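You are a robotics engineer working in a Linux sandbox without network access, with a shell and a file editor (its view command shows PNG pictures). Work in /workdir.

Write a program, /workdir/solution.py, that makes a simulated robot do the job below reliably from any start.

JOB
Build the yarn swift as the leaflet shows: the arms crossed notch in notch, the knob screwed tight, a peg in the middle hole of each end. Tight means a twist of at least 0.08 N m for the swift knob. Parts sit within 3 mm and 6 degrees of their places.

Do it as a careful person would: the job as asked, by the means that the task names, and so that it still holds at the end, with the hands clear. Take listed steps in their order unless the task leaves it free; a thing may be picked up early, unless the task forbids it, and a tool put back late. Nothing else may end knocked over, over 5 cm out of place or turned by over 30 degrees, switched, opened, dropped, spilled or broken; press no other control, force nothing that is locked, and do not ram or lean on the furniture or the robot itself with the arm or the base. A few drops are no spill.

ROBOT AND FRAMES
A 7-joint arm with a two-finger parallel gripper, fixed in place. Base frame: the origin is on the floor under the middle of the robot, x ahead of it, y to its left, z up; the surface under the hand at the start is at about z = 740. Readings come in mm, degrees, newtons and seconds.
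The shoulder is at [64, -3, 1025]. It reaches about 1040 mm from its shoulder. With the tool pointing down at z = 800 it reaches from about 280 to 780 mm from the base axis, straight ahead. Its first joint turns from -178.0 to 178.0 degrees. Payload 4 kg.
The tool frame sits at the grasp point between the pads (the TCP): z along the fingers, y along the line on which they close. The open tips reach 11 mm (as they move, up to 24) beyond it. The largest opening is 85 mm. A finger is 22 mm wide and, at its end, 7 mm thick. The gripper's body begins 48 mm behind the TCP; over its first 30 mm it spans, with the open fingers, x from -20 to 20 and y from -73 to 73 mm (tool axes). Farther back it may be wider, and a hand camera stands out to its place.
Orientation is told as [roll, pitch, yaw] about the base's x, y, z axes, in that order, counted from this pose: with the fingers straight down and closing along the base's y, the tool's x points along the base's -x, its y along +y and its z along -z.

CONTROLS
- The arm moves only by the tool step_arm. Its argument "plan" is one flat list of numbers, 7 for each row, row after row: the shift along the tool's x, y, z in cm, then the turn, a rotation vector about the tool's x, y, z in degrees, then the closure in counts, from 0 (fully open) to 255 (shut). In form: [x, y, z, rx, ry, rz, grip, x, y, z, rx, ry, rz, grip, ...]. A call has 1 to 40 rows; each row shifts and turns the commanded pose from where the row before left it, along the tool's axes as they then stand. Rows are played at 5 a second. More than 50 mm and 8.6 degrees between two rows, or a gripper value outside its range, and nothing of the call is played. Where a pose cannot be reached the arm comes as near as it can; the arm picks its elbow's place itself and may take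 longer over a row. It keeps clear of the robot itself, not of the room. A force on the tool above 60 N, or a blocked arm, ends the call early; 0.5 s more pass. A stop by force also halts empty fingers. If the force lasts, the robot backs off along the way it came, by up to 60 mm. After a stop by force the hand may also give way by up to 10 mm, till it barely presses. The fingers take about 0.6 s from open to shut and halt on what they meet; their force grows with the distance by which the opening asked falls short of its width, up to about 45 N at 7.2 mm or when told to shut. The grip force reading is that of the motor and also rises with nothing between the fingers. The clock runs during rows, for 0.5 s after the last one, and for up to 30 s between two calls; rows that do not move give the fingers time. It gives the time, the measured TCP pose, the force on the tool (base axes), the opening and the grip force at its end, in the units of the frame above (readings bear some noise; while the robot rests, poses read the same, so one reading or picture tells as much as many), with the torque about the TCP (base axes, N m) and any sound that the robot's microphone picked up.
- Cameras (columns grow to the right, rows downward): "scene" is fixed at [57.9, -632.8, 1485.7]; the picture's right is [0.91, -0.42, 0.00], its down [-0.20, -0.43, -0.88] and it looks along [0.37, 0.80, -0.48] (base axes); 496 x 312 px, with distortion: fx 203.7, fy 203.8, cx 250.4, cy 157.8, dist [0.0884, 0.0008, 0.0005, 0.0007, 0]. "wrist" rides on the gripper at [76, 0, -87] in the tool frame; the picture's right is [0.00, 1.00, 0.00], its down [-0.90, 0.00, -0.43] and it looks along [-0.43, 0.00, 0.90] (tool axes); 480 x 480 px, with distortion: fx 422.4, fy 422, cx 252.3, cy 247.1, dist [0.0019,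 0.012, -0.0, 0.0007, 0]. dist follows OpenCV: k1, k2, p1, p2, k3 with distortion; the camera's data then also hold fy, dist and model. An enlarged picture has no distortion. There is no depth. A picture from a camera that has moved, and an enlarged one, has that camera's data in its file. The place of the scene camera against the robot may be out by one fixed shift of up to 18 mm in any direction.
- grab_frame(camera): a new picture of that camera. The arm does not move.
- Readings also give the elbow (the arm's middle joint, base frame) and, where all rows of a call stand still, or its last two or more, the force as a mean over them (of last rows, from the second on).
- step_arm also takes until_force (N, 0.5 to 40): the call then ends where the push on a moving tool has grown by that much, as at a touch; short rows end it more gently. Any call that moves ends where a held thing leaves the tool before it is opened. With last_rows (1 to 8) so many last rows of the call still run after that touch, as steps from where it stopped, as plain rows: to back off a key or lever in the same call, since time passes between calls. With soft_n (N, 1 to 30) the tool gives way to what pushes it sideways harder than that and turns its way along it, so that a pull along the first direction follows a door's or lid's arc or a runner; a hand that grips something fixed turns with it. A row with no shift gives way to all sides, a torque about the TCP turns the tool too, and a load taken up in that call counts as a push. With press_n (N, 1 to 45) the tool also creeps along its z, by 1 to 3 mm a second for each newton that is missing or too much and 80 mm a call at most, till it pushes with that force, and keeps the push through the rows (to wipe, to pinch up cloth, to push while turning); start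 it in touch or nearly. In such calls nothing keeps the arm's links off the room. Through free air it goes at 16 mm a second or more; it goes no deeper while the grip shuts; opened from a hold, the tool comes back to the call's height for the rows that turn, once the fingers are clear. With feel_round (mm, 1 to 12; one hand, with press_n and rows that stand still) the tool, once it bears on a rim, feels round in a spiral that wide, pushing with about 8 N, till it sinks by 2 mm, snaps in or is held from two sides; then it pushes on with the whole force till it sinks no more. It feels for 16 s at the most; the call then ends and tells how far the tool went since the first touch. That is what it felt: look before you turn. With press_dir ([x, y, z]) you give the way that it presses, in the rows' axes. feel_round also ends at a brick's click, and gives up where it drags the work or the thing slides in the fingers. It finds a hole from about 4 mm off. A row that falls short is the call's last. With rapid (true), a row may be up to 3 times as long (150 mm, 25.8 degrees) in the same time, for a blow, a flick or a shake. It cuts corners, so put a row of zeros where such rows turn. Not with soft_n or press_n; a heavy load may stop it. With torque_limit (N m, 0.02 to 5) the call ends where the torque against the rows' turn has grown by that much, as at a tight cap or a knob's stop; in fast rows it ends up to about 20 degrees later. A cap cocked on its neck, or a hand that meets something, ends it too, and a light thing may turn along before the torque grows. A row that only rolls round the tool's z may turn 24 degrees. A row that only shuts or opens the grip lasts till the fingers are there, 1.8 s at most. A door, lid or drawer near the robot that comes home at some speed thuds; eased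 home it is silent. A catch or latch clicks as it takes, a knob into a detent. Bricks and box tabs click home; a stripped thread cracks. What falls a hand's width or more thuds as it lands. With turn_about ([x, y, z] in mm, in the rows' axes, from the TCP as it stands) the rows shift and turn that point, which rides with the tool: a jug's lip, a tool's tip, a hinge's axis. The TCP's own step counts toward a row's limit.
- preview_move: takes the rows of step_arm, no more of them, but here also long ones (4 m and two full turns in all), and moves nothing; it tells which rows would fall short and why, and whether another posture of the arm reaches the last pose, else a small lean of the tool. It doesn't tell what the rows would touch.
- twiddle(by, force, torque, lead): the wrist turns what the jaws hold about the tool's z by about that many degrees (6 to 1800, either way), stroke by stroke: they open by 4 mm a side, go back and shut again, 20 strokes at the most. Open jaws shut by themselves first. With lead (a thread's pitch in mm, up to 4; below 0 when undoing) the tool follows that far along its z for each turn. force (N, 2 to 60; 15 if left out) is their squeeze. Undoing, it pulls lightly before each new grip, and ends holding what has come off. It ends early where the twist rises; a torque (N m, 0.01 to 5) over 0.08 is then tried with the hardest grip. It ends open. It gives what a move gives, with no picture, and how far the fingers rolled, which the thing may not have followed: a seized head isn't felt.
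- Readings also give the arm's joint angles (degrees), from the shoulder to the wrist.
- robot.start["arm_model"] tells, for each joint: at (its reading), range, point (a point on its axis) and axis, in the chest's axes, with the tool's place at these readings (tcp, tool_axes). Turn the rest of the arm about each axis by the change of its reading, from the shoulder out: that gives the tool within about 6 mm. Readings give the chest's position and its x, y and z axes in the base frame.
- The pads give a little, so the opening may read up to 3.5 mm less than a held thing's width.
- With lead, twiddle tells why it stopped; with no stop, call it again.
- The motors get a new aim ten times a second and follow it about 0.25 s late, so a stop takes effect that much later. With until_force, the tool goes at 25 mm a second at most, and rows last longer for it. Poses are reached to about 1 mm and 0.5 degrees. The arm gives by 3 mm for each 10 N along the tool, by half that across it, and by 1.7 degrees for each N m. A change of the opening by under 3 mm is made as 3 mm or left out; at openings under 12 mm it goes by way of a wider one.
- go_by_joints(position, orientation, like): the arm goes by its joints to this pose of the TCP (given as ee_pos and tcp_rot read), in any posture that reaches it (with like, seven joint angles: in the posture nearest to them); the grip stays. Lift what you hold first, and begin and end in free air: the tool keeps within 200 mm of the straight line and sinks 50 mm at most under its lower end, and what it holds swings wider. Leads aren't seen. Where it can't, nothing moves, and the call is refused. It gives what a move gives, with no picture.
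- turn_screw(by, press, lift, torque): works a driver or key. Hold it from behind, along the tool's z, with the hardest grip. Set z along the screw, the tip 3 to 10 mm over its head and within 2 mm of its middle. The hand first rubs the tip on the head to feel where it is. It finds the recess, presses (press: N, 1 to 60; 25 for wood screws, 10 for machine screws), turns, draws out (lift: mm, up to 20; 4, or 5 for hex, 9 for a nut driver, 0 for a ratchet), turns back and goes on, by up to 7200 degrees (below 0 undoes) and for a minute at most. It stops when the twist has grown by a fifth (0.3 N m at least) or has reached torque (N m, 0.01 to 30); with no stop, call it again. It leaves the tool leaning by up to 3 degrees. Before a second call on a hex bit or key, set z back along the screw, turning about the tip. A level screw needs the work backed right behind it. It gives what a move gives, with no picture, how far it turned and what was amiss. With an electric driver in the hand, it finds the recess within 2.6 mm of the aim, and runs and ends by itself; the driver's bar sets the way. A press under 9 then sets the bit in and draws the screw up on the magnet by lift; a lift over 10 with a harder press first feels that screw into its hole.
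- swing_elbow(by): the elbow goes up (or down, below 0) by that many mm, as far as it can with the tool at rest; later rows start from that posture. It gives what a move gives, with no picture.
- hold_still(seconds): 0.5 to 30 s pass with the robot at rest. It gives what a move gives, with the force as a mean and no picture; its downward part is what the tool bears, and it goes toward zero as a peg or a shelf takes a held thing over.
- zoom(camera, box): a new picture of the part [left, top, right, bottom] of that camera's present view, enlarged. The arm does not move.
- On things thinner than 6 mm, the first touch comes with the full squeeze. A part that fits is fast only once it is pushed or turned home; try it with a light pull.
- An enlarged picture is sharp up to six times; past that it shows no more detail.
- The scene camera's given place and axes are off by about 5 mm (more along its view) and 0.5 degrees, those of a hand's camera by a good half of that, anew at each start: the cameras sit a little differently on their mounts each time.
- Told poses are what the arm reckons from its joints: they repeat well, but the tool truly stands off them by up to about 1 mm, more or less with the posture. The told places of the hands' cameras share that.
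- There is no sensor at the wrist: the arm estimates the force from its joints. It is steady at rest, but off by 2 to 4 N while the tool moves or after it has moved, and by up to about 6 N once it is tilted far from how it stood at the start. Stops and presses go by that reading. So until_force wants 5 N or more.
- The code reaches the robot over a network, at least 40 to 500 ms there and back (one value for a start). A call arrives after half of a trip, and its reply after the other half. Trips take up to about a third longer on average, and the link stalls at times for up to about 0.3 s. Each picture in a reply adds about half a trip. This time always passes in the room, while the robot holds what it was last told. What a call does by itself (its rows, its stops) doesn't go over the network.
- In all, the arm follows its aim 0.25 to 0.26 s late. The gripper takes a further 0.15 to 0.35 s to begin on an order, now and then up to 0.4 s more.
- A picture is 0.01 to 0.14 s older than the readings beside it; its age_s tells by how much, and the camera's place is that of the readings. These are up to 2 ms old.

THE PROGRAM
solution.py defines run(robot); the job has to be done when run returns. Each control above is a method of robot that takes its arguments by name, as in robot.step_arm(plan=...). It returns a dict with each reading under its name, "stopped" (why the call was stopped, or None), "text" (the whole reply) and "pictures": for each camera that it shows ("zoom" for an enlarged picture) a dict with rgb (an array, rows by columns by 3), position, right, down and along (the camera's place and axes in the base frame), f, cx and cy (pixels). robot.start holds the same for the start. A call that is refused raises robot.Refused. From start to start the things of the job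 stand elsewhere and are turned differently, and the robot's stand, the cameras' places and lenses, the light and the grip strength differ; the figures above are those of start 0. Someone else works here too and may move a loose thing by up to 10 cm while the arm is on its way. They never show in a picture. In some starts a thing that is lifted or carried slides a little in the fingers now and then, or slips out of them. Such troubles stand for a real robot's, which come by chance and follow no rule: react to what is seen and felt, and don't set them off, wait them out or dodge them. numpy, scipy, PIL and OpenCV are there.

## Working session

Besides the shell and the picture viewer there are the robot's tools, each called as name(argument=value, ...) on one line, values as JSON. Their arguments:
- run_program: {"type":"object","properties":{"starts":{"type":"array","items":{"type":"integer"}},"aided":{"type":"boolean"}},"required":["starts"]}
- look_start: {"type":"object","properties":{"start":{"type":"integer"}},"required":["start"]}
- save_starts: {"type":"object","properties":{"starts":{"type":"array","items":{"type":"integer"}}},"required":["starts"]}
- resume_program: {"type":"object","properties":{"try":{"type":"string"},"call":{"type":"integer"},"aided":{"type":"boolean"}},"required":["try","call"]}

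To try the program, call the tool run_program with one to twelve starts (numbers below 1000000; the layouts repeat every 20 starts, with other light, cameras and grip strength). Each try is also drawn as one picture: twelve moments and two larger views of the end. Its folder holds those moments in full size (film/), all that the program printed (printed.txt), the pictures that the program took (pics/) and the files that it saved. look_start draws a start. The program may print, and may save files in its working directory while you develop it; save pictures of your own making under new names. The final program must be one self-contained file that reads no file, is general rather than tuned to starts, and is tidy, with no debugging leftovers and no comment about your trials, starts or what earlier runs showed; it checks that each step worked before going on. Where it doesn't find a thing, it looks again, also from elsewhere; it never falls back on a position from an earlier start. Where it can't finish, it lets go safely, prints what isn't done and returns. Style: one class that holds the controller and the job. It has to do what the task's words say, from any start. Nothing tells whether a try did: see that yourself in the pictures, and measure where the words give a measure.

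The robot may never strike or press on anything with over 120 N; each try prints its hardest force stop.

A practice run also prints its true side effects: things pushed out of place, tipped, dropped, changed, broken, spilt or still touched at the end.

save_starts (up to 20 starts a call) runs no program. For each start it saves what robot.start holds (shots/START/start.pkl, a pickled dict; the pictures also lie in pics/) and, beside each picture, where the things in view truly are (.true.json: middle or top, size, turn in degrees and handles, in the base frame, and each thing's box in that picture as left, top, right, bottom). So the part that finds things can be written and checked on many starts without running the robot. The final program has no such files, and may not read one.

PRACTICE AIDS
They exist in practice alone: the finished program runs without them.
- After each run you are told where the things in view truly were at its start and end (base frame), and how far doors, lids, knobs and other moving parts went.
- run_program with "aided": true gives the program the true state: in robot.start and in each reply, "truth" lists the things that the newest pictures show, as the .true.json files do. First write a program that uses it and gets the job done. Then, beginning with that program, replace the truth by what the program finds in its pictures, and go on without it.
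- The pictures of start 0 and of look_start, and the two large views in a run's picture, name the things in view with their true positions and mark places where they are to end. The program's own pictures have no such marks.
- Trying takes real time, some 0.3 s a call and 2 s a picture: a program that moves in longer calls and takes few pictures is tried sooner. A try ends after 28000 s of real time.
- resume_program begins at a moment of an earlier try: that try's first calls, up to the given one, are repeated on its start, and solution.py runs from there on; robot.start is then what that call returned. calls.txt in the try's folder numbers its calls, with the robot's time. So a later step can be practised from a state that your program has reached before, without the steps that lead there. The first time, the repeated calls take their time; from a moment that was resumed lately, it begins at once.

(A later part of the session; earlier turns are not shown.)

```bash
cd /workdir; cat src/a_geometry.py src/c_arm.py
```

```text
"""Build the yarn swift: lower arm, upper arm, knob, then a peg in each middle hole.

Lengths are in mm and angles in degrees. A pose is a 4 x 4 matrix. Parts are found by fitting the outlines of
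their models to the pictures of the wrist camera, which is first calibrated on the parts themselves.
"""
from copy import copy
from itertools import combinations, product
from types import SimpleNamespace

import cv2
import numpy as np
from numpy.linalg import inv, norm
from scipy.ndimage import gaussian_filter1d
from scipy.optimize import least_squares
from scipy.spatial.transform import Rotation

X, Y, Z = np.eye(3)
FLAT = np.array([1.0, 1.0, 0.0])

# The bench. The board's frame lies under the foot, with x along the arms and y towards the leaflet.
TABLE, BOARD_THICKNESS = 740.0, 9.0
BOARD_EDGES = np.array([[-340.0, -205.0], [340.0, 135.0]])
BLOCK_SIZE, BLOCK_HEIGHT, PEG_SPACINGS = np.array([110.0, 120.0]), 15.0, (60.0, 70.0)
LEAFLET_DISTANCE, LEAFLET_SLOPE = 212.0, 0.27

# An arm: origin in its middle, x along it, the notch towards +z. Boxes are (low corner, high corner).
ARM_LENGTH, ARM_WIDTH, ARM_HEIGHT, NOTCH = 400.0, 26.0, 18.0, 27.0
ARM_BOXES = np.array([[[-200, -13, -9], [-NOTCH / 2, 13, 9]],
                      [[-NOTCH / 2, -13, -9], [NOTCH / 2, 13, 0]],
                      [[NOTCH / 2, -13, -9], [200, 13, 9]]])
OPEN_HOLES, MIDDLE_HOLE = (-185.0, -115.0, 115.0, 185.0), 150.0
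HOLE_RADIUS, BORE_RADIUS = 5.4, 4.5

# Turned parts: (radius, height) from the bottom of the axis to its top.
PROFILES = {
    "foot": np.array([(0, 0), (65, 0), (65, 10), (26, 22), (17, 36), (16, 40), (4, 40), (3.2, 72), (0, 72)]),
    "knob": np.array([(0, 0), (13, 0), (14.8, 1.8), (14.8, 18), (14, 21), (11, 24), (5, 26), (0, 26)]),
    "peg": np.array([(0, 0), (3.5, 0), (4.9, 2), (4.9, 14), (8.5, 14), (8.5, 17), (8, 20), (8, 88), (6.5, 92),
                     (6.5, 94), (9, 97), (9, 101), (6, 104), (0, 104)]),
}
WASHER_RADIUS, WASHER_TOP, STUD_TOP = 16.0, 40.0, 72.0
PIN_LENGTH, PEG_LENGTH = 14.0, 104.0
KNOB_HEIGHT, KNOB_SEAT, THREAD_PITCH = 26.0, 60.0, 1.25

ARMS = ("lower arm", "upper arm")
PEGS = ("first peg", "second peg", "third peg", "fourth peg")
HOLES = list(product(ARMS, (1, -1)))

# The openings with which the hand comes down on a part, and the heights along a turned part at which it may grip.
OPENINGS, TIGHT_OPENINGS = {"arm": 48.0, "knob": 50.0, "peg": 38.0}, {"arm": 31.0, "knob": 35.0, "peg": 24.0}
GRIP_HEIGHTS = {"knob": (13.0,), "peg": (72.0, 80.0, 45.0)}
WIDE_OPEN, HOVER, SLIDE = 85.0, 70.0, 40.0
# How far the hand may lean on a part that it fits, so that the camera sees the part's place.
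WORKING_LEANS = {"arm": (-22, 22), "knob": (-2, 2), "peg": (8, 32)}
# To roll an arm over, the fingertips take it this deep, tilt it this far, and then open by this much.
TIPPING_BITE, TIPPING_TILT, TIPPING_SLACK = 13.0, 36.0, 3.0
KNOB_TORQUE, SKEW_LIMIT = 0.18, 3.0
# A peg that rubs on the stud's side of its hole wedges, so it is aimed a little outward; the slack is how far it may
# miss that aim along the arm. It goes down in steps, and is let go just before its collar would press on the arm.
PEG_OUTSET, PEG_SLACK, PEG_STEP, PEG_DEPTH = 0.12, 0.13, 2.0, 13.5
# How far a hole may sink before its peg counts as rubbing, and how far the arms can turn against each other.
TIP_LIMIT, NOTCH_PLAY = 1.0, 2.0

# How each part's colour stands out, as weights on log red, green and blue.
TINTS = {"arm": (1, 0, -1), "foot": (-1, 1, 0), "knob": (0.5, -1, 0.5), "peg": (1, -0.8, -0.2)}
# What marks an edge: weights on the step in the part's colour, in brightness and in anything.
RIMS = {"arm": (1, 0, 0.3), "foot": (1, 0, 0.3), "knob": (1, 0, 0.5), "peg": (0.5, 0, 0.7)}
HOLE, BRIGHTER, CREASE = (0.3, 1, 0.2), (0, 1, 0), (0, 0, 1)
# The share of its outline that a picture must bear out for a part to be taken as there, or as worth a closer look.
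GOOD_FIT, FAIR_FIT = 0.58, 0.35


# ---------------------------------------------------------------- poses

def unit(vectors):
    return vectors / np.maximum(norm(vectors, axis=-1, keepdims=True), 1e-9)


def turn(rotation_vector):
    return Rotation.from_rotvec(rotation_vector, degrees=True).as_matrix()


def turn_of(axes):
    return Rotation.from_matrix(axes).as_rotvec(degrees=True)


def kind_of(name):
    return name.split()[-1]


def pose_of(position=(0, 0, 0), axes=np.eye(3)):
    pose = np.eye(4)
    pose[:3, :3], pose[:3, 3] = axes, position
    return pose


def place(pose, points):
    return np.asarray(points, float) @ pose[:3, :3].T + pose[:3, 3]


def shifted(pose, shift):
    return pose_of(pose[:3, 3] + shift, pose[:3, :3])


def nudged(pose, step):
    """The pose shifted by step[:3] and turned about its own origin by step[3:], both in the outer axes."""
    return pose_of(pose[:3, 3] + step[:3], turn(step[3:]) @ pose[:3, :3])


def difference(pose, reference):
    """The step that nudges the reference onto the pose."""
    return np.r_[pose[:3, 3] - reference[:3, 3], turn_of(pose[:3, :3] @ reference[:3, :3].T)]


def wrap(angle):
    return (angle + 180) % 360 - 180


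def heading(vector):
    return np.degrees(np.arctan2(vector[1], vector[0]))


def direction(angle):
    return turn(Z * angle) @ X


def angle_between(a, b):
    return np.degrees(np.arctan2(norm(np.cross(a, b)), a @ b))


def swing(a, b):
    """The least turn that takes direction a to direction b."""
    return turn(unit(np.cross(a, b) + 1e-8 * X) * angle_between(a, b))


def tool_axes(yaw, lean=0.0, roll=0.0):
    """Tool axes; a positive lean swings the fingers towards the camera's side."""
    return Rotation.from_euler("ZXY", [yaw, roll, lean], degrees=True).as_matrix() @ np.diag([-1, 1, -1])


def tool_angles(axes):
    yaw, roll, lean = Rotation.from_matrix(axes @ np.diag([-1, 1, -1])).as_euler("ZXY", degrees=True)
    return np.array([yaw, lean, roll])


# ---------------------------------------------------------------- solids

def fingertip_reach(opening):
    """How far the tips stand beyond the TCP; the fingers swing on 57 mm links."""
    return 24 - 57 + np.sqrt(57 ** 2 - (opening / 2 - 5) ** 2)


def hand_boxes(opening):
    """Fingers, links, body and camera in the tool frame."""
    half, tip = opening / 2, fingertip_reach(opening)
    finger = np.array([[[-11, half, tip - 38], [11, half + 8, tip]],
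                       [[-8, half + 6, tip - 55], [8, half + 15, tip - 13]],
                       [[-14, half + 3, tip - 58], [14, half + 24, tip - 34]],
                       [[-20, half / 2 + 12, -80], [20, half / 2 + 52, tip - 50]]])
    other = np.sort(finger * [1, -1, 1], axis=1)
    body = [[[-20, -45, -80], [20, 45, -48]], [[-42, -48, -310], [42, 48, -78]]]
    camera = [[[40, -35, -130], [102, 35, -86]]]
    return np.concatenate([finger, other, body, camera])


def box_corners(boxes):
    return np.array([corner for box in boxes for corner in product(*box.T)], float)


def box_distance(boxes, points):
    """Signed distance of points from a set of boxes."""
    out = np.abs(points[..., None, :] - boxes.mean(axis=1)) - np.ptp(boxes, axis=1) / 2
    return (norm(np.maximum(out, 0), axis=-1) + np.minimum(out.max(axis=-1), 0)).min(axis=-1)


def distance(kind, points):
    """Signed distance, roughly, of points in a part's frame from that part."""
    if kind == "arm":
        return box_distance(ARM_BOXES, points)
    radii, heights = PROFILES[kind][1:-1].T
    sideways = norm(points[..., :2], axis=-1) - np.interp(points[..., 2], heights, radii)
    return np.maximum(sideways, np.abs(points[..., 2] - heights[-1] / 2) - heights[-1] / 2)


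def spaced(start, end, step):
    """Evenly spaced points between two points, the ends left out."""
    count = max(1, round(norm(np.subtract(end, start)) / step))
    return start + (np.arange(count)[:, None] + 0.5) / count * np.subtract(end, start)


def ring(count):
    angles = 2 * np.pi * (np.arange(count) + 0.5) / count
    return np.c_[np.cos(angles), np.sin(angles), np.zeros(count)]


def box_points(boxes, step):
    return np.array([point for low, high in boxes for point in product(
        *[np.linspace(a, b, 2 + int((b - a) / step)) for a, b in zip(low, high)])])


def surface(kind):
    """Points that cover a part, in its frame."""
    if kind == "arm":
        return box_points(ARM_BOXES, 8)
    profile = PROFILES[kind]
    steps = np.concatenate([profile[1:-1]] + [spaced(a, b, 7) for a, b in zip(profile, profile[1:])])
    return np.concatenate([ring(8 + int(radius)) * radius + Z * height for radius, height in steps])


SURFACES = {kind: surface(kind) for kind in TINTS}
MIDDLES = {kind: (points.min(axis=0) + points.max(axis=0)) / 2 * Z for kind, points in SURFACES.items()}


def resting(kind, axes, point):
    """A part in this turn, with its middle over a point and its lowest place at the point's height."""
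    depth = ((SURFACES[kind] - MIDDLES[kind]) @ axes[2]).min()
    return pose_of(point - Z * depth - axes @ MIDDLES[kind], axes)


def tilt_of(pose):
    return angle_between(pose[:3, 2], Z)


def lookalikes(kind, pose, roll=90):
    """A pose, and the others in which the part has much the same outline."""
    middle = pose_of(MIDDLES[kind])
    angles = range(0, 360, {"foot": 360, "arm": roll}.get(kind, 180))
    return [pose @ middle @ pose_of(axes=turn(X * angle)) @ inv(middle) for angle in angles]


def levelled(kind, pose, ground):
    """The nearest pose in which a part rests on level ground of this height."""
    axis = pose[:3, 2]
    axes = swing(axis, Z * np.sign(axis[2]) if abs(axis[2]) > 0.7 else axis * FLAT) @ pose[:3, :3]
    if kind == "arm":
        axes = swing(axes[:, 0], axes[:, 0] * FLAT) @ axes
    return resting(kind, axes, place(pose, MIDDLES[kind]) * FLAT + Z * ground)


def gap_of(kind, pose, other_kind, other):
    """Roughly how far apart two parts are."""
    return distance(kind, place(inv(pose) @ other, SURFACES[other_kind])).min()


# ---------------------------------------------------------------- outlines

def edge_set(points, tangents, outwards, mark, weight=1.0):
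    """Rows of point, tangent, outward direction, edge mark and weight."""
    columns = np.broadcast_arrays(points, tangents, outwards, np.array(mark))
    return np.c_[np.hstack(columns), np.full(len(points), weight)]


def circle_edges(centre, radius, count, mark, outward=1):
    spokes = ring(count)
    return edge_set(centre + radius * spokes, np.cross(Z, spokes), outward * spokes, mark)


def arm_outline(eye):
    """The edges of an arm that show from a viewpoint in its frame."""
    edges = []
    for index, box in enumerate(ARM_BOXES):
        for along, first, second in ((0, 1, 2), (1, 0, 2), (2, 0, 1)):
            if index == 1 and along != 0:
                continue
            for i, j in product((0, 1), repeat=2):
                ends = box.copy()
                ends[:, first], ends[:, second] = box[i, first], box[j, second]
                normals = np.eye(3)[[first, second]] * [[2 * i - 1], [2 * j - 1]]
                facing = normals @ (eye - ends[0])
                if facing[0] * facing[1] < 0:
                    points = spaced(ends[0], ends[1], 6 if along == 0 else 3)
                    in_notch = along != 0 and abs(ends[0, 0]) < NOTCH
                    if in_notch and ends[:, 2].min() < 0:
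                        continue
                    edges.append(edge_set(points, np.eye(3)[along], normals.sum(axis=0),
                                          CREASE if in_notch else RIMS["arm"], 0.5 if facing.max() > -facing.min() else 0.15))
    if abs(eye[2]) > 0.3 * abs(eye[1]) + ARM_HEIGHT:
        face = np.sign(eye[2]) * ARM_HEIGHT / 2
        edges += [circle_edges(np.array([s, 0, face]), HOLE_RADIUS, 24, HOLE, -1) for s in OPEN_HOLES]
        edges.append(circle_edges(Z * min(face, 0), BORE_RADIUS, 24, HOLE, -1))
    return np.concatenate(edges)


def turned_outline(kind, eye):
    """The silhouette of a turned part, and its sharpest creases, from a viewpoint in its frame."""
    profile = PROFILES[kind]
    slopes = unit(np.diff(profile, axis=0))
    normals = np.c_[slopes[:, 1], -slopes[:, 0]]
    edges = [circle_edges(Z * (WASHER_TOP - 0.5), WASHER_RADIUS, 100, BRIGHTER)] if kind == "foot" else []
    for k in range(1, len(profile) - 1):
        (radius, height), before, after = profile[k], normals[k - 1], normals[k]
        if before[0] * after[1] - before[1] * after[0] <= 0:
            continue
        spokes = ring(int(24 + 2 * radius))
        points = radius * spokes + Z * height
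        faces = [spokes * normal[0] + Z * normal[1] for normal in (before, after)]
        front = [((eye - points) * face).sum(axis=1) > 0 for face in faces]
        parts = points, np.cross(Z, spokes), faces[0] + faces[1]
        if k == len(profile) - 2 and kind != "knob" and front[1].all():
            edges.append(edge_set(*parts, CREASE))
        elif kind != "foot" or radius == profile[:, 0].max():
            edges.append(edge_set(*parts, RIMS[kind], 0.3 if kind == "foot" else 1)[front[0] != front[1]])
    for start, end, slope, normal in zip(profile, profile[1:], slopes, normals):
        if normal[0] < 0.1 or kind == "foot" or norm(eye[:2]) < 1:
            continue
        cosine = (start[0] - normal[1] / normal[0] * (eye[2] - start[1])) / norm(eye[:2])
        if abs(cosine) < 1:
            steps = spaced(start, end, 2.5)
            for side in (-1, 1):
                spoke = direction(heading(eye) + side * np.degrees(np.arccos(cosine)))
                edges.append(edge_set(steps[:, :1] * spoke + steps[:, 1:] * Z, slope[0] * spoke + slope[1] * Z,
                                      normal[0] * spoke + normal[1] * Z, RIMS[kind]))
    return np.concatenate(edges)


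def outline(kind, eye):
    """Edges as rows of edge_set, without those that the part itself hides."""
    edges = arm_outline(eye) if kind == "arm" else turned_outline(kind, eye)
    rays = edges[:, None, :3] + unit(eye - edges[:, None, :3]) * np.geomspace(2, 100, 20)[:, None]
    return edges[distance(kind, rays).min(axis=1) > -0.2]


# ---------------------------------------------------------------- the robot's arm

def links_of(start):
    """The shoulder's place, the lengths of the links, and joint ranges that keep off stretched postures."""
    model = start["arm_model"]
    points = np.array(model["point"] + [model["tcp"]]) + start["chest position"]
    low, high = np.array(model["range"]).T
    low[3], low[5] = 14, 6
    return SimpleNamespace(shoulder=np.r_[points[0, :2], points[1, 2]], low=low, high=high,
                           lengths=norm(points[[3, 5, 7]] - points[[1, 3, 5]], axis=1))


def posture(links, tool):
    """The joint angles, with the elbow straight up, that reach a pose; None where there are none."""
    (upper, fore, hand), along = links.lengths, tool[:3, 2]
    wrist = tool[:3, 3] - hand * along - links.shoulder
    cosine = (wrist @ wrist - upper ** 2 - fore ** 2) / (2 * upper * fore)
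    if abs(cosine) > 1:
        return None
    elbow = np.arccos(cosine)
    lift = np.arccos(wrist[2] / norm(wrist)) - np.arctan2(fore * np.sin(elbow), upper + fore * cosine)
    outward = unit(wrist * FLAT)
    forearm, sideways = outward * np.sin(lift + elbow) + Z * np.cos(lift + elbow), np.cross(Z, outward)
    twist = np.arctan2(-along @ sideways, along @ np.cross(sideways, forearm))
    hinge = sideways * np.cos(twist) + np.cross(sideways, forearm) * np.sin(twist)
    roll = np.arctan2(np.cross(hinge, tool[:3, 1]) @ along, -hinge @ tool[:3, 1])
    joints = np.degrees([np.arctan2(wrist[1], wrist[0]), lift, 0, elbow, twist,
                         np.arccos(np.clip(forearm @ along, -1, 1)), roll])
    return joints if ((joints > links.low) & (joints < links.high)).all() else None


def strain(links, tool):
    """How awkward a pose is for the arm: infinite at or near the limits of its joints."""
    joints = posture(links, tool)
    margin = -1 if joints is None else min((joints - links.low).min(), (links.high - joints).min())
    return np.inf if margin < 8 else 30 / margin + abs(joints[4]) / 60 + abs(joints[6]) / 90


def passable(links, poses):
    """Whether the arm can follow these poses without a jump in any joint."""
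    joints = [posture(links, pose) for pose in poses]
    return all(angles is not None for angles in joints) and np.abs(np.diff(joints, axis=0)).max() < 50


def line(start, end, step, long_way=False):
    """Poses along a straight move, at most step mm apart, from the start to the end."""
    first = tool_angles(start[:3, :3])
    change, shift = wrap(tool_angles(end[:3, :3]) - first), end[:3, 3] - start[:3, 3]
    change[0] -= long_way * np.copysign(360, change[0])
    count = 1 + int(max(norm(shift) / step, np.abs(change).sum() / np.clip(step / 4, 1, 8)))
    return [pose_of(start[:3, 3] + share * shift, tool_axes(*first + share * change))
            for share in np.linspace(0, 1, count + 1)]


def raised(pose, rise):
    return shifted(pose, Z * rise)


def gap_between(pose, other):
    """The distance and the angle between two poses."""
    return norm(difference(pose, other).reshape(2, 3), axis=1)
```

```bash
cd /workdir; sed -n 1,620p src/d_job.py
```

```text
# ---------------------------------------------------------------- ways to hold and to lay parts

def arm_grasps(pose):
    """Tool poses across an arm, each with a cost: best beside its notch, with the camera over the bore."""
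    square = min(pose[:3, 1], pose[:3, 2], key=lambda axis: abs(axis[2]))
    acrosses = [square] + [unit(np.cross(Z, pose[:3, 0]))] * int(abs(square[2]) > 0.2)
    depths = (17, 23) if abs(pose[2, 2]) > 0.9 else (25,)
    holds = [(32, 0), (50, 0), (40, 20), (70, 0), (45, -20)] + [(offset, 0) for offset in (100, 135, 165, 188, -188)]
    for (rank, ((offset, lean), across, depth)), side in product(enumerate(product(holds, acrosses, depths)), (1, -1)):
        x = side * pose[:3, 0]
        z = np.cross(x, across) * -np.sign(np.cross(x, across)[2])
        y = np.cross(z, x)
        cost = 2 * rank + 12 * (depth != depths[0])
        yield cost, pose_of(pose[:3, 3] - offset * x - depth * z, turn(y * lean) @ np.c_[x, y, z])


def turned_grasps(kind, pose):
    """Tool poses that close squarely on a turned part's axis, each with a cost."""
    axis = pose[:3, 2]
    yaws = range(0, 360, 15) if abs(axis[2]) > 0.95 else (heading(axis), heading(-axis))
    if axis[2] > 0.95:
        offset, heights, leans = (0, 0, 0), GRIP_HEIGHTS[kind][:1], (15, 20, 25, 30, 10, 45, 0) if kind == "peg" else (0, 20, 35)
    else:
        offset, heights, leans = (4, 0, -17), GRIP_HEIGHTS[kind], (-28, -15, 0, -40, 15, 30, 50)
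    for (rank, (height, lean)), yaw in product(enumerate(product(heights, leans)), yaws):
        axes = tool_axes(yaw, lean)
        axes = swing(axes[:, 1], axes[:, 1] - axes[:, 1] @ axis * axis) @ axes
        yield 2 * rank, pose_of(place(pose, Z * height) + axes @ offset, axes)


def balanced(pose, tool):
    """Whether a grasp is near enough to a part's middle to lift it; farther out, an arm twists out of the fingers."""
    return norm((tool - pose)[:2, 3]) < 88


def section_of(pose):
    """The width and the height of an arm as it lies."""
    return (ARM_WIDTH, ARM_HEIGHT) if abs(pose[2, 2]) > 0.7 else (ARM_HEIGHT, ARM_WIDTH)


def tipping(pose, way, offset, yaw):
    """Tool poses that tilt a lying arm onto its long edge, those that then hook it over, and its pose after that."""
    (width, height), axis = section_of(pose), np.cross(Z, way)
    edge = pose[:3, 3] + way * width / 2 - Z * height / 2
    fingertip = pose_of(edge + offset * axis - way * width + Z * (height - TIPPING_BITE))
    grip = pose_of(fingertip[:3, 3] + way * width / 2 + Z * fingertip_reach(width), tool_axes(heading(axis) + yaw))
    tilting = [orbited(grip, edge, angle, axis) for angle in np.linspace(0, TIPPING_TILT, 8)]
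    arc = [orbited(fingertip, edge, angle, axis)[:3, 3]
           for angle in np.linspace(TIPPING_TILT, heading((height, width)) + 15, 8)]
    hooking = [shifted(tilting[-1], point - arc[0] + way * TIPPING_SLACK / 2) for point in arc]
    hooking += [hooking[-1] @ pose_of(-back * Z) for back in (10, 20, 30)]
    return tilting, hooking, orbited(pose, edge, 90, axis)


def spun(pose, axis, step=15):
    return [nudged(pose, np.r_[0, 0, 0, axis * angle]) for angle in range(0, 360, step)]


def orbited(pose, centre, angle, axis=Z):
    """The pose turned about a line through a point."""
    return pose_of(centre, turn(axis * angle)) @ pose_of(-centre) @ pose


def onto_axis(pose, target):
    """A turned part's pose moved by the least turn onto that of a target."""
    return pose_of(target[:3, 3], swing(pose[:3, 2], target[:3, 2]) @ pose[:3, :3])


class SwiftBuilder:
    """Drives the robot and builds the swift. A RuntimeError is a mishap to look into and then try again."""

    def __init__(self, robot):
        self.robot = robot
        self.links = links_of(robot.start)
        self.parts = {}
        self.held = self.handled = self.in_hand = self.board = self.block = None
        self.floor = TABLE + BOARD_THICKNESS
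        self.asked = WIDE_OPEN
        self.calibrated = self.surveyed = self.tight = self.heard_fall = False
        self.note(robot.start)
        self.mount = told_mount(robot.start["pictures"]["wrist"], self.tool)
        self.hints = self.glance(robot.start["pictures"]["scene"])

    # ------------------------------------------------------------ moving

    def note(self, reply):
        """Take in the readings of a call, and tell why it stopped."""
        axes = Rotation.from_euler("xyz", reply["tcp_rot"], degrees=True).as_matrix() @ tool_axes(0)
        self.tool, self.force, self.opening = pose_of(reply["ee_pos"], axes), reply["ft_force"], reply["grip_width"]
        self.aim = self.tool
        self.heard_fall |= "thud" in str(reply.get("heard"))
        if self.held:
            self.parts[self.held] = self.tool @ self.in_hand
            if self.opening < 8:
                name, self.held = self.held, None
                raise RuntimeError(f"the {name} slipped out of the fingers")
        return reply.get("stopped")

    def follow(self, poses, gain=0.4, **options):
        """Play the steps between these poses, and come to rest.

        The joints stick and slip, so only part of the error that is left goes into the start of the next move.
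        """
        closure = max(0, round(255 * (1 - self.asked / WIDE_OPEN)))
        rows, reached = [], poses[0]
        for pose in poses[1:] + poses[-1:]:
            step = inv(reached) @ pose
            shift, rotation = step[:3, 3].round(1), turn_of(step[:3, :3]).round(2)
            rows.append([*shift / 10, *rotation, closure])
            reached = reached @ pose_of(shift, turn(rotation))
        for first in range(0, len(rows), 40):
            stopped = self.note(self.robot.step_arm(plan=np.ravel(rows[first:first + 40]).tolist(), **options))
            if stopped:
                return stopped
        if "press_n" not in options and (gap_between(self.tool, reached) < (3, 2)).all():
            self.aim = nudged(reached, gain * (len(poses) > 1) * difference(self.tool, reached))
        return None

    def move(self, goal, step=20, **options):
        return self.follow(line(self.aim, goal, step), **options)

    def rise(self, height, step=20):
        self.move(raised(self.aim, height), step)

    def set_opening(self, opening):
        if opening != self.asked:
            self.asked = opening
            self.follow([self.aim])

    def settle(self, goal, rises=(), again=3):
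        """Come down on a pose by way of these heights over it, and land anew while the hand ends beside it."""
        for rise in (*rises, 0):
            self.move(raised(goal, rise), 8)
        for _ in range(again):
            if (np.abs(difference(self.tool, goal)) < (0.35, 0.35, 0.5, 0.35, 0.35, 0.35)).all():
                break
            self.follow(line(self.aim, raised(goal, 2.5), 8) + line(raised(goal, 2.5), goal, 8))

    def feel_to(self, goal, step=5, limit=8):
        """Move gently to a pose; False where something is in the way."""
        before, last = self.force, self.tool
        for attempt in range(6):
            if not self.move(goal, step, until_force=limit):
                return gap_between(self.tool, goal)[0] < 4
            if norm(np.subtract(self.force, before)) > limit or attempt and gap_between(self.tool, last)[0] < 1:
                break
            last = self.tool
        return gap_between(self.tool, goal)[0] < 1

    def route(self, start, goal):
        """The lowest clear way: straight up, across, and straight down."""
        step = 16 if self.held else 30
        lowest = min(start[2, 3], goal[2, 3])
        for height, long_way in product(np.arange(lowest, max(lowest + 1, TABLE + 360), 12), (False, True)):
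            above = [raised(pose, max(0, height - pose[2, 3])) for pose in (start, goal)]
            legs = line(start, above[0], step), line(*above, step, long_way), line(above[1], goal, step)
            poses = sum(legs, [])
            if passable(self.links, poses) and all(self.free(pose) for pose in legs[1][:1] + legs[1][::-1]):
                return poses
        return None

    def travel(self, goal):
        poses = self.route(self.aim, goal)
        if not poses:
            legs = [self.route(self.aim, self.hub()), self.route(self.hub(), goal)]
            if not all(legs):
                raise RuntimeError("there is no clear way")
            poses = legs[0] + legs[1]
        stopped = self.follow(poses)
        if stopped or (gap_between(self.tool, goal) > (6, 3)).any():
            raise RuntimeError(f"the hand did not arrive: {stopped or 'out of reach'}")

    def hub(self):
        """A high pose in the middle of the work, with room to turn."""
        outward = unit(((self.hints[0] if self.board is None else self.board[:3, 3]) - self.links.shoulder) * FLAT)
        return pose_of(self.links.shoulder * FLAT + 470 * outward + Z * (TABLE + 330), tool_axes(heading(-outward), 15))

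    def unwind(self):
        """Rise, and go by the joints to the hub with the elbow straight up."""
        self.rise(max(0, TABLE + 240 - self.tool[2, 3]))
        goal = self.hub()
        angles = Rotation.from_matrix(goal[:3, :3] @ tool_axes(0)).as_euler("xyz", degrees=True)
        try:
            self.note(self.robot.go_by_joints(position=goal[:3, 3].tolist(), orientation=angles.tolist(),
                                              like=posture(self.links, goal).tolist()))
        except self.robot.Refused:
            self.move(goal)

    # ------------------------------------------------------------ room to move

    def ground(self, points):
        """The height of the table, the board or the pegs' block under points."""
        if self.board is None:
            return np.full(np.shape(points)[:-1], self.floor)
        local = place(inv(self.board), points)[..., :2]
        heights = np.where(((local > BOARD_EDGES[0] - 4) & (local < BOARD_EDGES[1] + 4)).all(axis=-1), self.floor, TABLE)
        if self.block is not None:
            heights = heights + BLOCK_HEIGHT * (np.abs(local - self.block) < BLOCK_SIZE / 2 + 2).all(axis=-1)
        return heights

    def room(self, tool, opening, skip=None, load=None):
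        """How far the hand, with a part in it, is from the other parts and the leaflet, and how high over the ground."""
        boxes = hand_boxes(opening)
        corners = place(tool, box_corners(boxes))
        if load is not None:
            corners = np.r_[corners, place(tool @ load, SURFACES[kind_of(skip)])]
        gaps = [100.0]
        if self.board is not None:
            behind = place(inv(self.board), corners)[:, 1]
            gaps.append((LEAFLET_DISTANCE + LEAFLET_SLOPE * (corners[:, 2] - TABLE) - behind).min())
        for kind, pose in self.others(skip):
            points = place(pose, SURFACES[kind])
            points = points[points[:, 2] > corners[:, 2].min() - 40]
            gaps.append(box_distance(boxes, place(inv(tool), points)).min(initial=100))
            if load is not None:
                gaps.append(distance(kind_of(skip), place(inv(tool @ load), points)).min(initial=100))
        return min(gaps), (corners[:, 2] - self.ground(corners)).min()

    def free(self, tool):
        """Whether the hand as it is may pass through this pose."""
        gap, height = self.room(tool, self.opening, self.held, self.in_hand if self.held else None)
        return gap > 12 and height > 25

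    def accessible(self, tool, opening, margin, skip=None):
        """Whether the open hand can come straight down to this pose."""
        rooms = (self.room(raised(tool, rise), opening, skip) for rise in (0, 20, 45, HOVER))
        return (np.isfinite(strain(self.links, raised(tool, HOVER)))
                and all(gap > margin and height > 1.5 for gap, height in rooms))

    # ------------------------------------------------------------ seeing

    def others(self, name):
        return [(kind_of(other), pose) for other, pose in self.parts.items() if other != name]

    def look(self, point=None, width=None):
        """A picture from the wrist; with a width, an enlarged one of so many mm round a point."""
        if width is None:
            picture = self.robot.grab_frame(camera="wrist")["pictures"]["wrist"]
        else:
            whole = make_view(self.robot.start["pictures"]["wrist"], self.tool, self.opening, self.mount)
            picture = self.robot.zoom(camera="wrist", box=box_round(whole, point, width))["pictures"]["zoom"]
        return make_view(picture, self.tool, self.opening, self.mount)

    def viewpoint(self, target, span, aside=0, lean=25):
        """A pose that has a point in the middle of the picture, as near to the wish as the arm and the room allow."""
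        outward = heading(self.links.shoulder - target)
        changes = product((0, 25, -25, 50, -50, 80, -80, 120, -120), (0, 12, -12, 24, -25, 36), (0, 60, 120))
        for more_aside, more_lean, farther in sorted(changes, key=lambda change: np.abs(change) @ (1, 2, 1)):
            axes = tool_axes(outward + aside + more_aside, lean + more_lean)
            sight = axes @ self.mount[:3, 2]
            tool = pose_of(target - (span + farther) * sight - axes @ self.mount[:3, 3], axes)
            if np.isfinite(strain(self.links, tool)) and (np.array(self.room(tool, self.opening)) > (25, 50)).all():
                return tool
        return None

    def looks(self, *wishes, width=None):
        """Pictures from those of the wished viewpoints that can be reached."""
        for target, *wish in wishes:
            tool = self.viewpoint(target, *wish)
            if tool is None:
                continue
            try:
                self.travel(tool)
            except RuntimeError:
                self.unwind()
            else:
                yield self.look(target, width)

    def refit(self, name, views, spread, reach, guesses=()):
        """Correct a part's pose from pictures, trying other guesses too; False where they do not show it."""
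        found = max((fit(views, kind_of(name), guess, spread, reach, self.others(name))
                     for guess in (self.parts[name], *guesses)), key=lambda found: found.score * (found.amount > 12))
        if found.score > GOOD_FIT and found.amount > 12:
            self.parts[name] = found.pose
            return True
        return False

    def still_there(self, name, view):
        """Follow small moves of a part that rests on something, and make sure which way an arm's notch looks."""
        flipped = lookalikes("arm", self.parts[name], 180)[1:] if name in ARMS else ()
        return self.refit(name, [view], (3, 3, 0.3, 0.2, 0.2, 2 if name in ARMS else 0.01), 4, flipped)

    def check_hold(self, views):
        """Measure how the held part sits in the fingers, where it may have slid or swung."""
        def best(slides, spread, reach):
            guesses = [self.tool @ pose_of((x, 0, z), turn(Y * angle)) @ self.in_hand for angle, (x, z) in slides]
            fits = [fit(views, kind_of(self.held), guess, spread, reach, self.others(self.held), self.tool)
< truncated lines 290-353 >
...d = self.ground(points)
        gaps = [(points[:, 2] - ground).min()] + [gap_of(*other, kind_of(name), pose) for other in self.others(name)]
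        return max(min(gaps), (np.minimum(ground, self.floor) - points[:, 2]).max())

    def rough_fits(self, name, views, guesses):
        """Fits from each guess, the best first. More outline counts for more; in two views a part must rest on something."""
        kind = kind_of(name)
        spread = (15, 15, 3, 1, 1, 0.01) if kind == "foot" else (15, 15, 6, 8, 8, 12)
        fits = [fit(views, kind, guess, spread, 14 if kind != "knob" else 8, self.others(name)) for guess in guesses]
        fits = [found for found in fits if found.amount > 20 and self.vacant(name, found.pose)]
        for found in fits:
            found.score += 0.06 * np.log(found.amount / max(other.amount for other in fits))
            if len(views) > 1:
                found.score -= np.clip(0.03 * (self.unrest(name, found.pose) - 2), 0, 0.2)
        return sorted(fits, key=lambda found: -found.score)

    def lay(self, name, views):
        """Take a part that nearly lies level on the ground as lying exactly so, where the pictures agree."""
        kind, pose = kind_of(name), self.parts[name]
        self.parts[name] = levelled(kind, pose, self.ground(place(pose, MIDDLES[kind])))
        near = (gap_between(self.parts[name], pose) < ((8, 12) if kind == "knob" else (3, 2))).all()
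        if not (near and self.refit(name, views, (3, 3, 0.05, 0.05, 0.05, 2), 3)):
            self.parts[name] = pose

    def confirm(self, name, guesses):
        """Look closely, from two sides once the camera is calibrated, and take the guess that fits best."""
        kind = kind_of(name)
        middle = place(guesses[0], MIDDLES[kind])
        far = norm((middle - self.links.shoulder) * FLAT) > 0.65 * self.links.lengths[:2].sum()
        wishes = [(middle, 320, 0, 25), (middle, 320, 30, 50) if far else (middle, 320, 60, 0)]
        views = list(self.looks(*wishes[:1 + self.calibrated], width={"knob": 110, "peg": 170}.get(kind)))
        fits = self.rough_fits(name, views, guesses)
        if fits:
            fits += self.rough_fits(name, views, lookalikes(kind, fits[0].pose, 30))
        best = max(fits, key=lambda found: found.score, default=None)
        if best is None or best.score < GOOD_FIT:
            return False
        self.parts[name] = best.pose
        self.lay(name, views)
        return True

    def sweep(self, near=None):
        """Pictures of the whole bench, beginning near a point: from above, then from the side."""
        if self.board is None:
            ahead = heading(self.hints[0] - self.links.shoulder)
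            targets = self.hints + [self.links.shoulder * FLAT + 560 * direction(ahead + aside) + Z * self.floor
                                    for aside in (25, -25, 50, -50)]
        else:
            targets = list(place(self.board, [(x, y, 0) for y in (-70, 90) for x in (0, 170, -170, 330, -330)]))
        if near is not None:
            targets = [near * FLAT + Z * self.floor] + sorted(targets, key=lambda target: norm(target - near))
        for span, aside, lean in ((460, 0, 25), (340, 80, 5)):
            yield from self.looks(*[(target, span, aside, lean) for target in targets])

    def find(self, name, near=None):
        """Find a part near a point or where it last was, or else anywhere on the bench."""
        kind, last = kind_of(name), self.parts.pop(name, None)
        likely, tried = [], []
        if last is not None:
            near = place(last, MIDDLES[kind])
            likely = [[last], [levelled(kind, pose, self.ground(near)) for pose in lookalikes(kind, last)]]
        for view in self.sweep(near):
            groups = [self.rough_fits(name, [view], guesses) for guesses in self.sightings(name, view) + likely]
            for fits in sorted(filter(None, groups), key=lambda fits: -fits[0].score):
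                spot, score = place(fits[0].pose, MIDDLES[kind]) * FLAT, fits[0].score
                if score > max([FAIR_FIT] + [old + 0.05 for other, old in tried if norm(other - spot) < 40]):
                    if self.confirm(name, [found.pose for found in fits[:10]]):
                        return
                    tried.append((spot, score))
        raise LookupError(f"the {name} is nowhere to be seen")

    def seek(self, name):
        """Find a part that is not needed just now."""
        try:
            self.find(name)
        except LookupError as trouble:
            print(f"Going on, though {trouble}.")

    def sort_arms(self):
        """The arms are alike: the lower one is that whose notch looks up, else the topmost, else the foremost."""
        def rank(pose):
            _, behind, height = place(inv(self.board), pose[:3, 3])
            return round(tilt_of(pose) / 90), behind - 30 * height

        if set(ARMS) <= self.parts.keys():
            self.parts.update(zip(ARMS, sorted((self.parts[name] for name in ARMS), key=rank)))

    def find_pegs(self):
        """Find the pegs that stand in their block, and the board's direction from their pattern."""
        for view in self.sweep(place(self.board, X * BOARD_EDGES[0, 0] * 0.8)):
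            for centre in find_blobs(view, "peg", self.floor + BLOCK_HEIGHT, 60, 0.1, self.others(None)):
                top = centre * FLAT + Z * (self.floor + 1 + PEG_LENGTH)
                views = list(self.looks((top, 190, 0, 25), (top, 190, 70, 15)))
                fits = [fit(views, "peg", pose_of(head - Z * PEG_LENGTH), (3, 3, 0.3, 0.1, 0.1, 0.01), 3)
                        for head in find_heads(views, top, 200)] if views else []
                fits = sorted((found for found in fits if found.score > GOOD_FIT), key=lambda found: -found.score)
                if len(fits) >= 3:
                    self.parts.update(zip(PEGS, [found.pose for found in fits]))
                    places = [found.pose[:3, 3] for found in fits[:4]]
                    errors = [wrap(4 * (heading(b - a) - heading(self.board[:3, 0]))) / 4
                              for a, b in combinations(places, 2) if np.abs(norm(b - a) - PEG_SPACINGS).min() < 3]
                    self.board = nudged(self.board, np.r_[0, 0, 0, Z * np.median(errors or [0])])
                    local = place(inv(self.board), places)[:, :2]
                    self.block = (local.min(axis=0) + local.max(axis=0)) / 2
                    return
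        raise LookupError("the pegs are nowhere to be seen")

    def calibrate_camera(self):
        """Find how the camera sits on the hand, from the foot and the arms seen in several turns of it."""
        target = (self.parts["foot"][:3, 3] + self.parts["upper arm"][:3, 3]) / 2
        views = list(self.looks((target, 330, 0, 25), (target, 290, 80, 0), (target, 230, 0, 12), (target, 290, -80, 0)))
        for reach in (8, 3, 2):
            sightings = []
            for name in ("foot", *ARMS):
                kind = kind_of(name)
                self.parts[name] = levelled(kind, self.parts[name], self.floor)
                spread = (reach, reach, 0.5, 0.05, 0.05, 2 if name in ARMS else 0.01)
                fits = [fit([view], kind, self.parts[name], spread, reach, self.others(name)) for view in views]
                sightings += [(name, self.parts[name], found.matches[0]) for found in fits if found.score > FAIR_FIT]
            if len(sightings) < 6:
                raise RuntimeError("too little was seen to calibrate the camera")
            self.mount, self.floor = calibrate(sightings, self.mount, self.floor)
            for view in views:
                view.camera = view.tool @ self.mount
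            for name in ("foot", *ARMS):
                kind = kind_of(name)
                self.parts[name], *others = [levelled(kind, pose, self.floor) for pose in lookalikes(kind, self.parts[name])]
                self.refit(name, views, (4, 4, 0.02, 0.02, 0.02, 1 if name in ARMS else 0.01), max(reach, 5), others)
        self.calibrated = True

    def survey(self):
        """Find all the parts and calibrate the camera."""
        self.parts.clear()
        self.find("foot")
        foot = self.parts["foot"][:3, 3] * FLAT + Z * self.floor
        self.board = pose_of(foot, turn(Z * (heading(foot - self.links.shoulder) - 90)))
        for name in ARMS:
            self.find(name, place(self.board, -70 * Y))
        self.calibrate_camera()
        self.sort_arms()
        along = self.parts["upper arm"][:3, 0]
        self.board = pose_of(self.parts["foot"][:3, 3] * FLAT + Z * self.floor,
                             turn(Z * heading(along * np.sign(along @ self.board[:3, 0]))))
        self.find_pegs()
        self.find("knob", place(self.board, X * BOARD_EDGES[1, 0] * 0.75))
        self.surveyed = True
        for name in PEGS:
            if name not in self.parts:
                self.seek(name)

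    def look_round(self):
        """Check that every part is where it is thought to be; find those that are not, and one whose handling failed."""
        def in_place(name):
            spread = (1.5, 1.5, 0.3, 0.3, 0.3, 0.3)
            fits = [fit([view], kind_of(name), self.parts[name], spread, 3, self.others(name)) for view in views]
            return name != self.handled and sum(found.amount * (found.score - GOOD_FIT) for found in fits) > 0

        def on_stud():
            return [arm for arm in ARMS if self.seated(arm) and any(
                self.track_cross(arm, views, 8, turns) is not None for turns in ((0, 3, -3), range(-42, 43, 4)))]

        self.set_opening(WIDE_OPEN)
        self.heard_fall = False
        views = list(self.looks(*[(place(self.board, (x, 0, 40)), 370) for x in (0, -170, 170)]))
        stack, foot, arms = self.cross() + ["knob"] * self.tight, self.parts["foot"], on_stud()
        if not self.refit("foot", views[:1], (3, 3, 0.02, 0.02, 0.02, 0.01), 5) and not arms:
            self.find("foot")
        shift = (self.parts["foot"] - foot)[:3, 3] * FLAT
        self.parts.update({name: shifted(self.parts[name], shift) for name in stack})
        sure = ["foot"] + ["knob", *ARMS] * self.tight + [arm for arm in on_stud() if arm != self.handled]
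        astray = {name: self.parts[name] for name in self.parts if name not in sure and not in_place(name)}
        self.parts = {name: pose for name, pose in self.parts.items() if name not in astray}
        for name in sorted(astray, key=lambda name: name in PEGS):
            self.parts[name] = astray[name]
            self.seek(name)
        self.handled = None
        self.sort_arms()

    # ------------------------------------------------------------ handling

    def supposing(self, parts):
        """A copy to plan with, which takes the parts to be elsewhere."""
        twin = copy(self)
        twin.parts = parts
        return twin

    def top_side(self, name):
        """The direction of that side of a part which belongs on top."""
        return self.parts[name][:3, 2] * (-1 if name == "upper arm" else 1)

    def grasps(self, name):
        """The grasps that the arm can reach, the easiest first, raised till the fingertips clear the ground."""
        kind, pose = kind_of(name), self.parts[name]
        tips = box_corners(hand_boxes(10 if kind == "peg" else 26)[[0, 4]])
        bottom = place(pose, SURFACES[kind])[:, 2].min()
        ranked = []
        for cost, tool in arm_grasps(pose) if kind == "arm" else turned_grasps(kind, pose):
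            corners = place(tool, tips)
            tool = raised(tool, max(0, (np.maximum(self.ground(corners), bottom) + 2.5 - corners[:, 2]).max()))
            ranked.append((cost + strain(self.links, tool), tool))
        return [tool for cost, tool in sorted(ranked, key=lambda entry: entry[0]) if np.isfinite(cost)]

    def delivery(self, name, tool, goals, margins=(8, 3)):
        """Of a part's goals, the one that is easiest to reach when it is held from this pose of the tool."""
        ends = [goal @ inv(self.parts[name]) @ tool for goal in goals]
        costs = [strain(self.links, end) if end[2, 2] < 0.05 and end[2, 0] > -0.7 else np.inf for end in ends]
        for margin, index in product(margins, np.argsort(costs)):
            if np.isfinite(costs[index]) and self.accessible(ends[index], OPENINGS[kind_of(name)], margin, name):
                return goals[index]
        return None

    def plan(self, name, goals):
        """A grasp and an opening with which a part can be taken to one of its goals, which depend on the grasp."""
        kind = kind_of(name)
        fits = (OPENINGS[kind], 7), (OPENINGS[kind], 3), (TIGHT_OPENINGS[kind], 1)
        for (opening, margin), tool in product(fits, self.grasps(name)):
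            if (self.accessible(tool, opening, margin)
                    and self.delivery(name, tool, goals(name, tool), [max(margin, 3)]) is not None):
                gaps = [self.room(raised(tool, rise), opening, name, inv(tool) @ self.parts[name])[0]
                        for rise in (0, 15, 30, 45)]
                if min(gaps) > min(gaps[0], 0) - 3:
                    return tool, opening
        return None

    def approach(self, name, tool, opening):
        """Come down round a part, following small moves of it; False where it is not as it was thought to be."""
        def goal():
            return self.parts[name] @ inv(in_hand)

        def seen():
            return self.still_there(name, self.look()) and gap_between(goal(), tool)[1] < 20

        in_hand, self.handled = inv(tool) @ self.parts[name], name
        self.set_opening(opening)
        self.travel(raised(tool, HOVER))
        if seen():
            if opening < OPENINGS[kind_of(name)]:
                self.settle(raised(goal(), 32))
            if self.feel_to(raised(goal(), 6)) and seen():
                self.settle(goal(), (3,))
                return True
        return False

    def grasp(self, name, goals):
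        """Shut the fingers on a part, following it if it is moved meanwhile; False where no grasp will do."""
        for _ in range(5):
            plan, before = self.plan(name, goals), self.parts[name]
            if plan is None:
                return False
            tool, opening = plan
            if self.approach(name, tool, opening):
                self.set_opening(0)
                if self.opening > 12:
                    self.held, self.in_hand = name, inv(self.tool) @ self.parts[name]
                    return True
                self.set_opening(opening)
            self.rise(tool[2, 3] + HOVER - self.tool[2, 3])
            if gap_between(self.parts[name], before)[1] < 90:
                self.set_opening(WIDE_OPEN)
                self.find(name)
        raise RuntimeError(f"the {name} could not be gripped")

    def lift(self):
        name, start = self.held, self.aim
        self.feel_to(raised(start, 25), limit=10)
        if self.tool[2, 3] < start[2, 3] + 16:
            self.move(start, 5)
            self.release()
```

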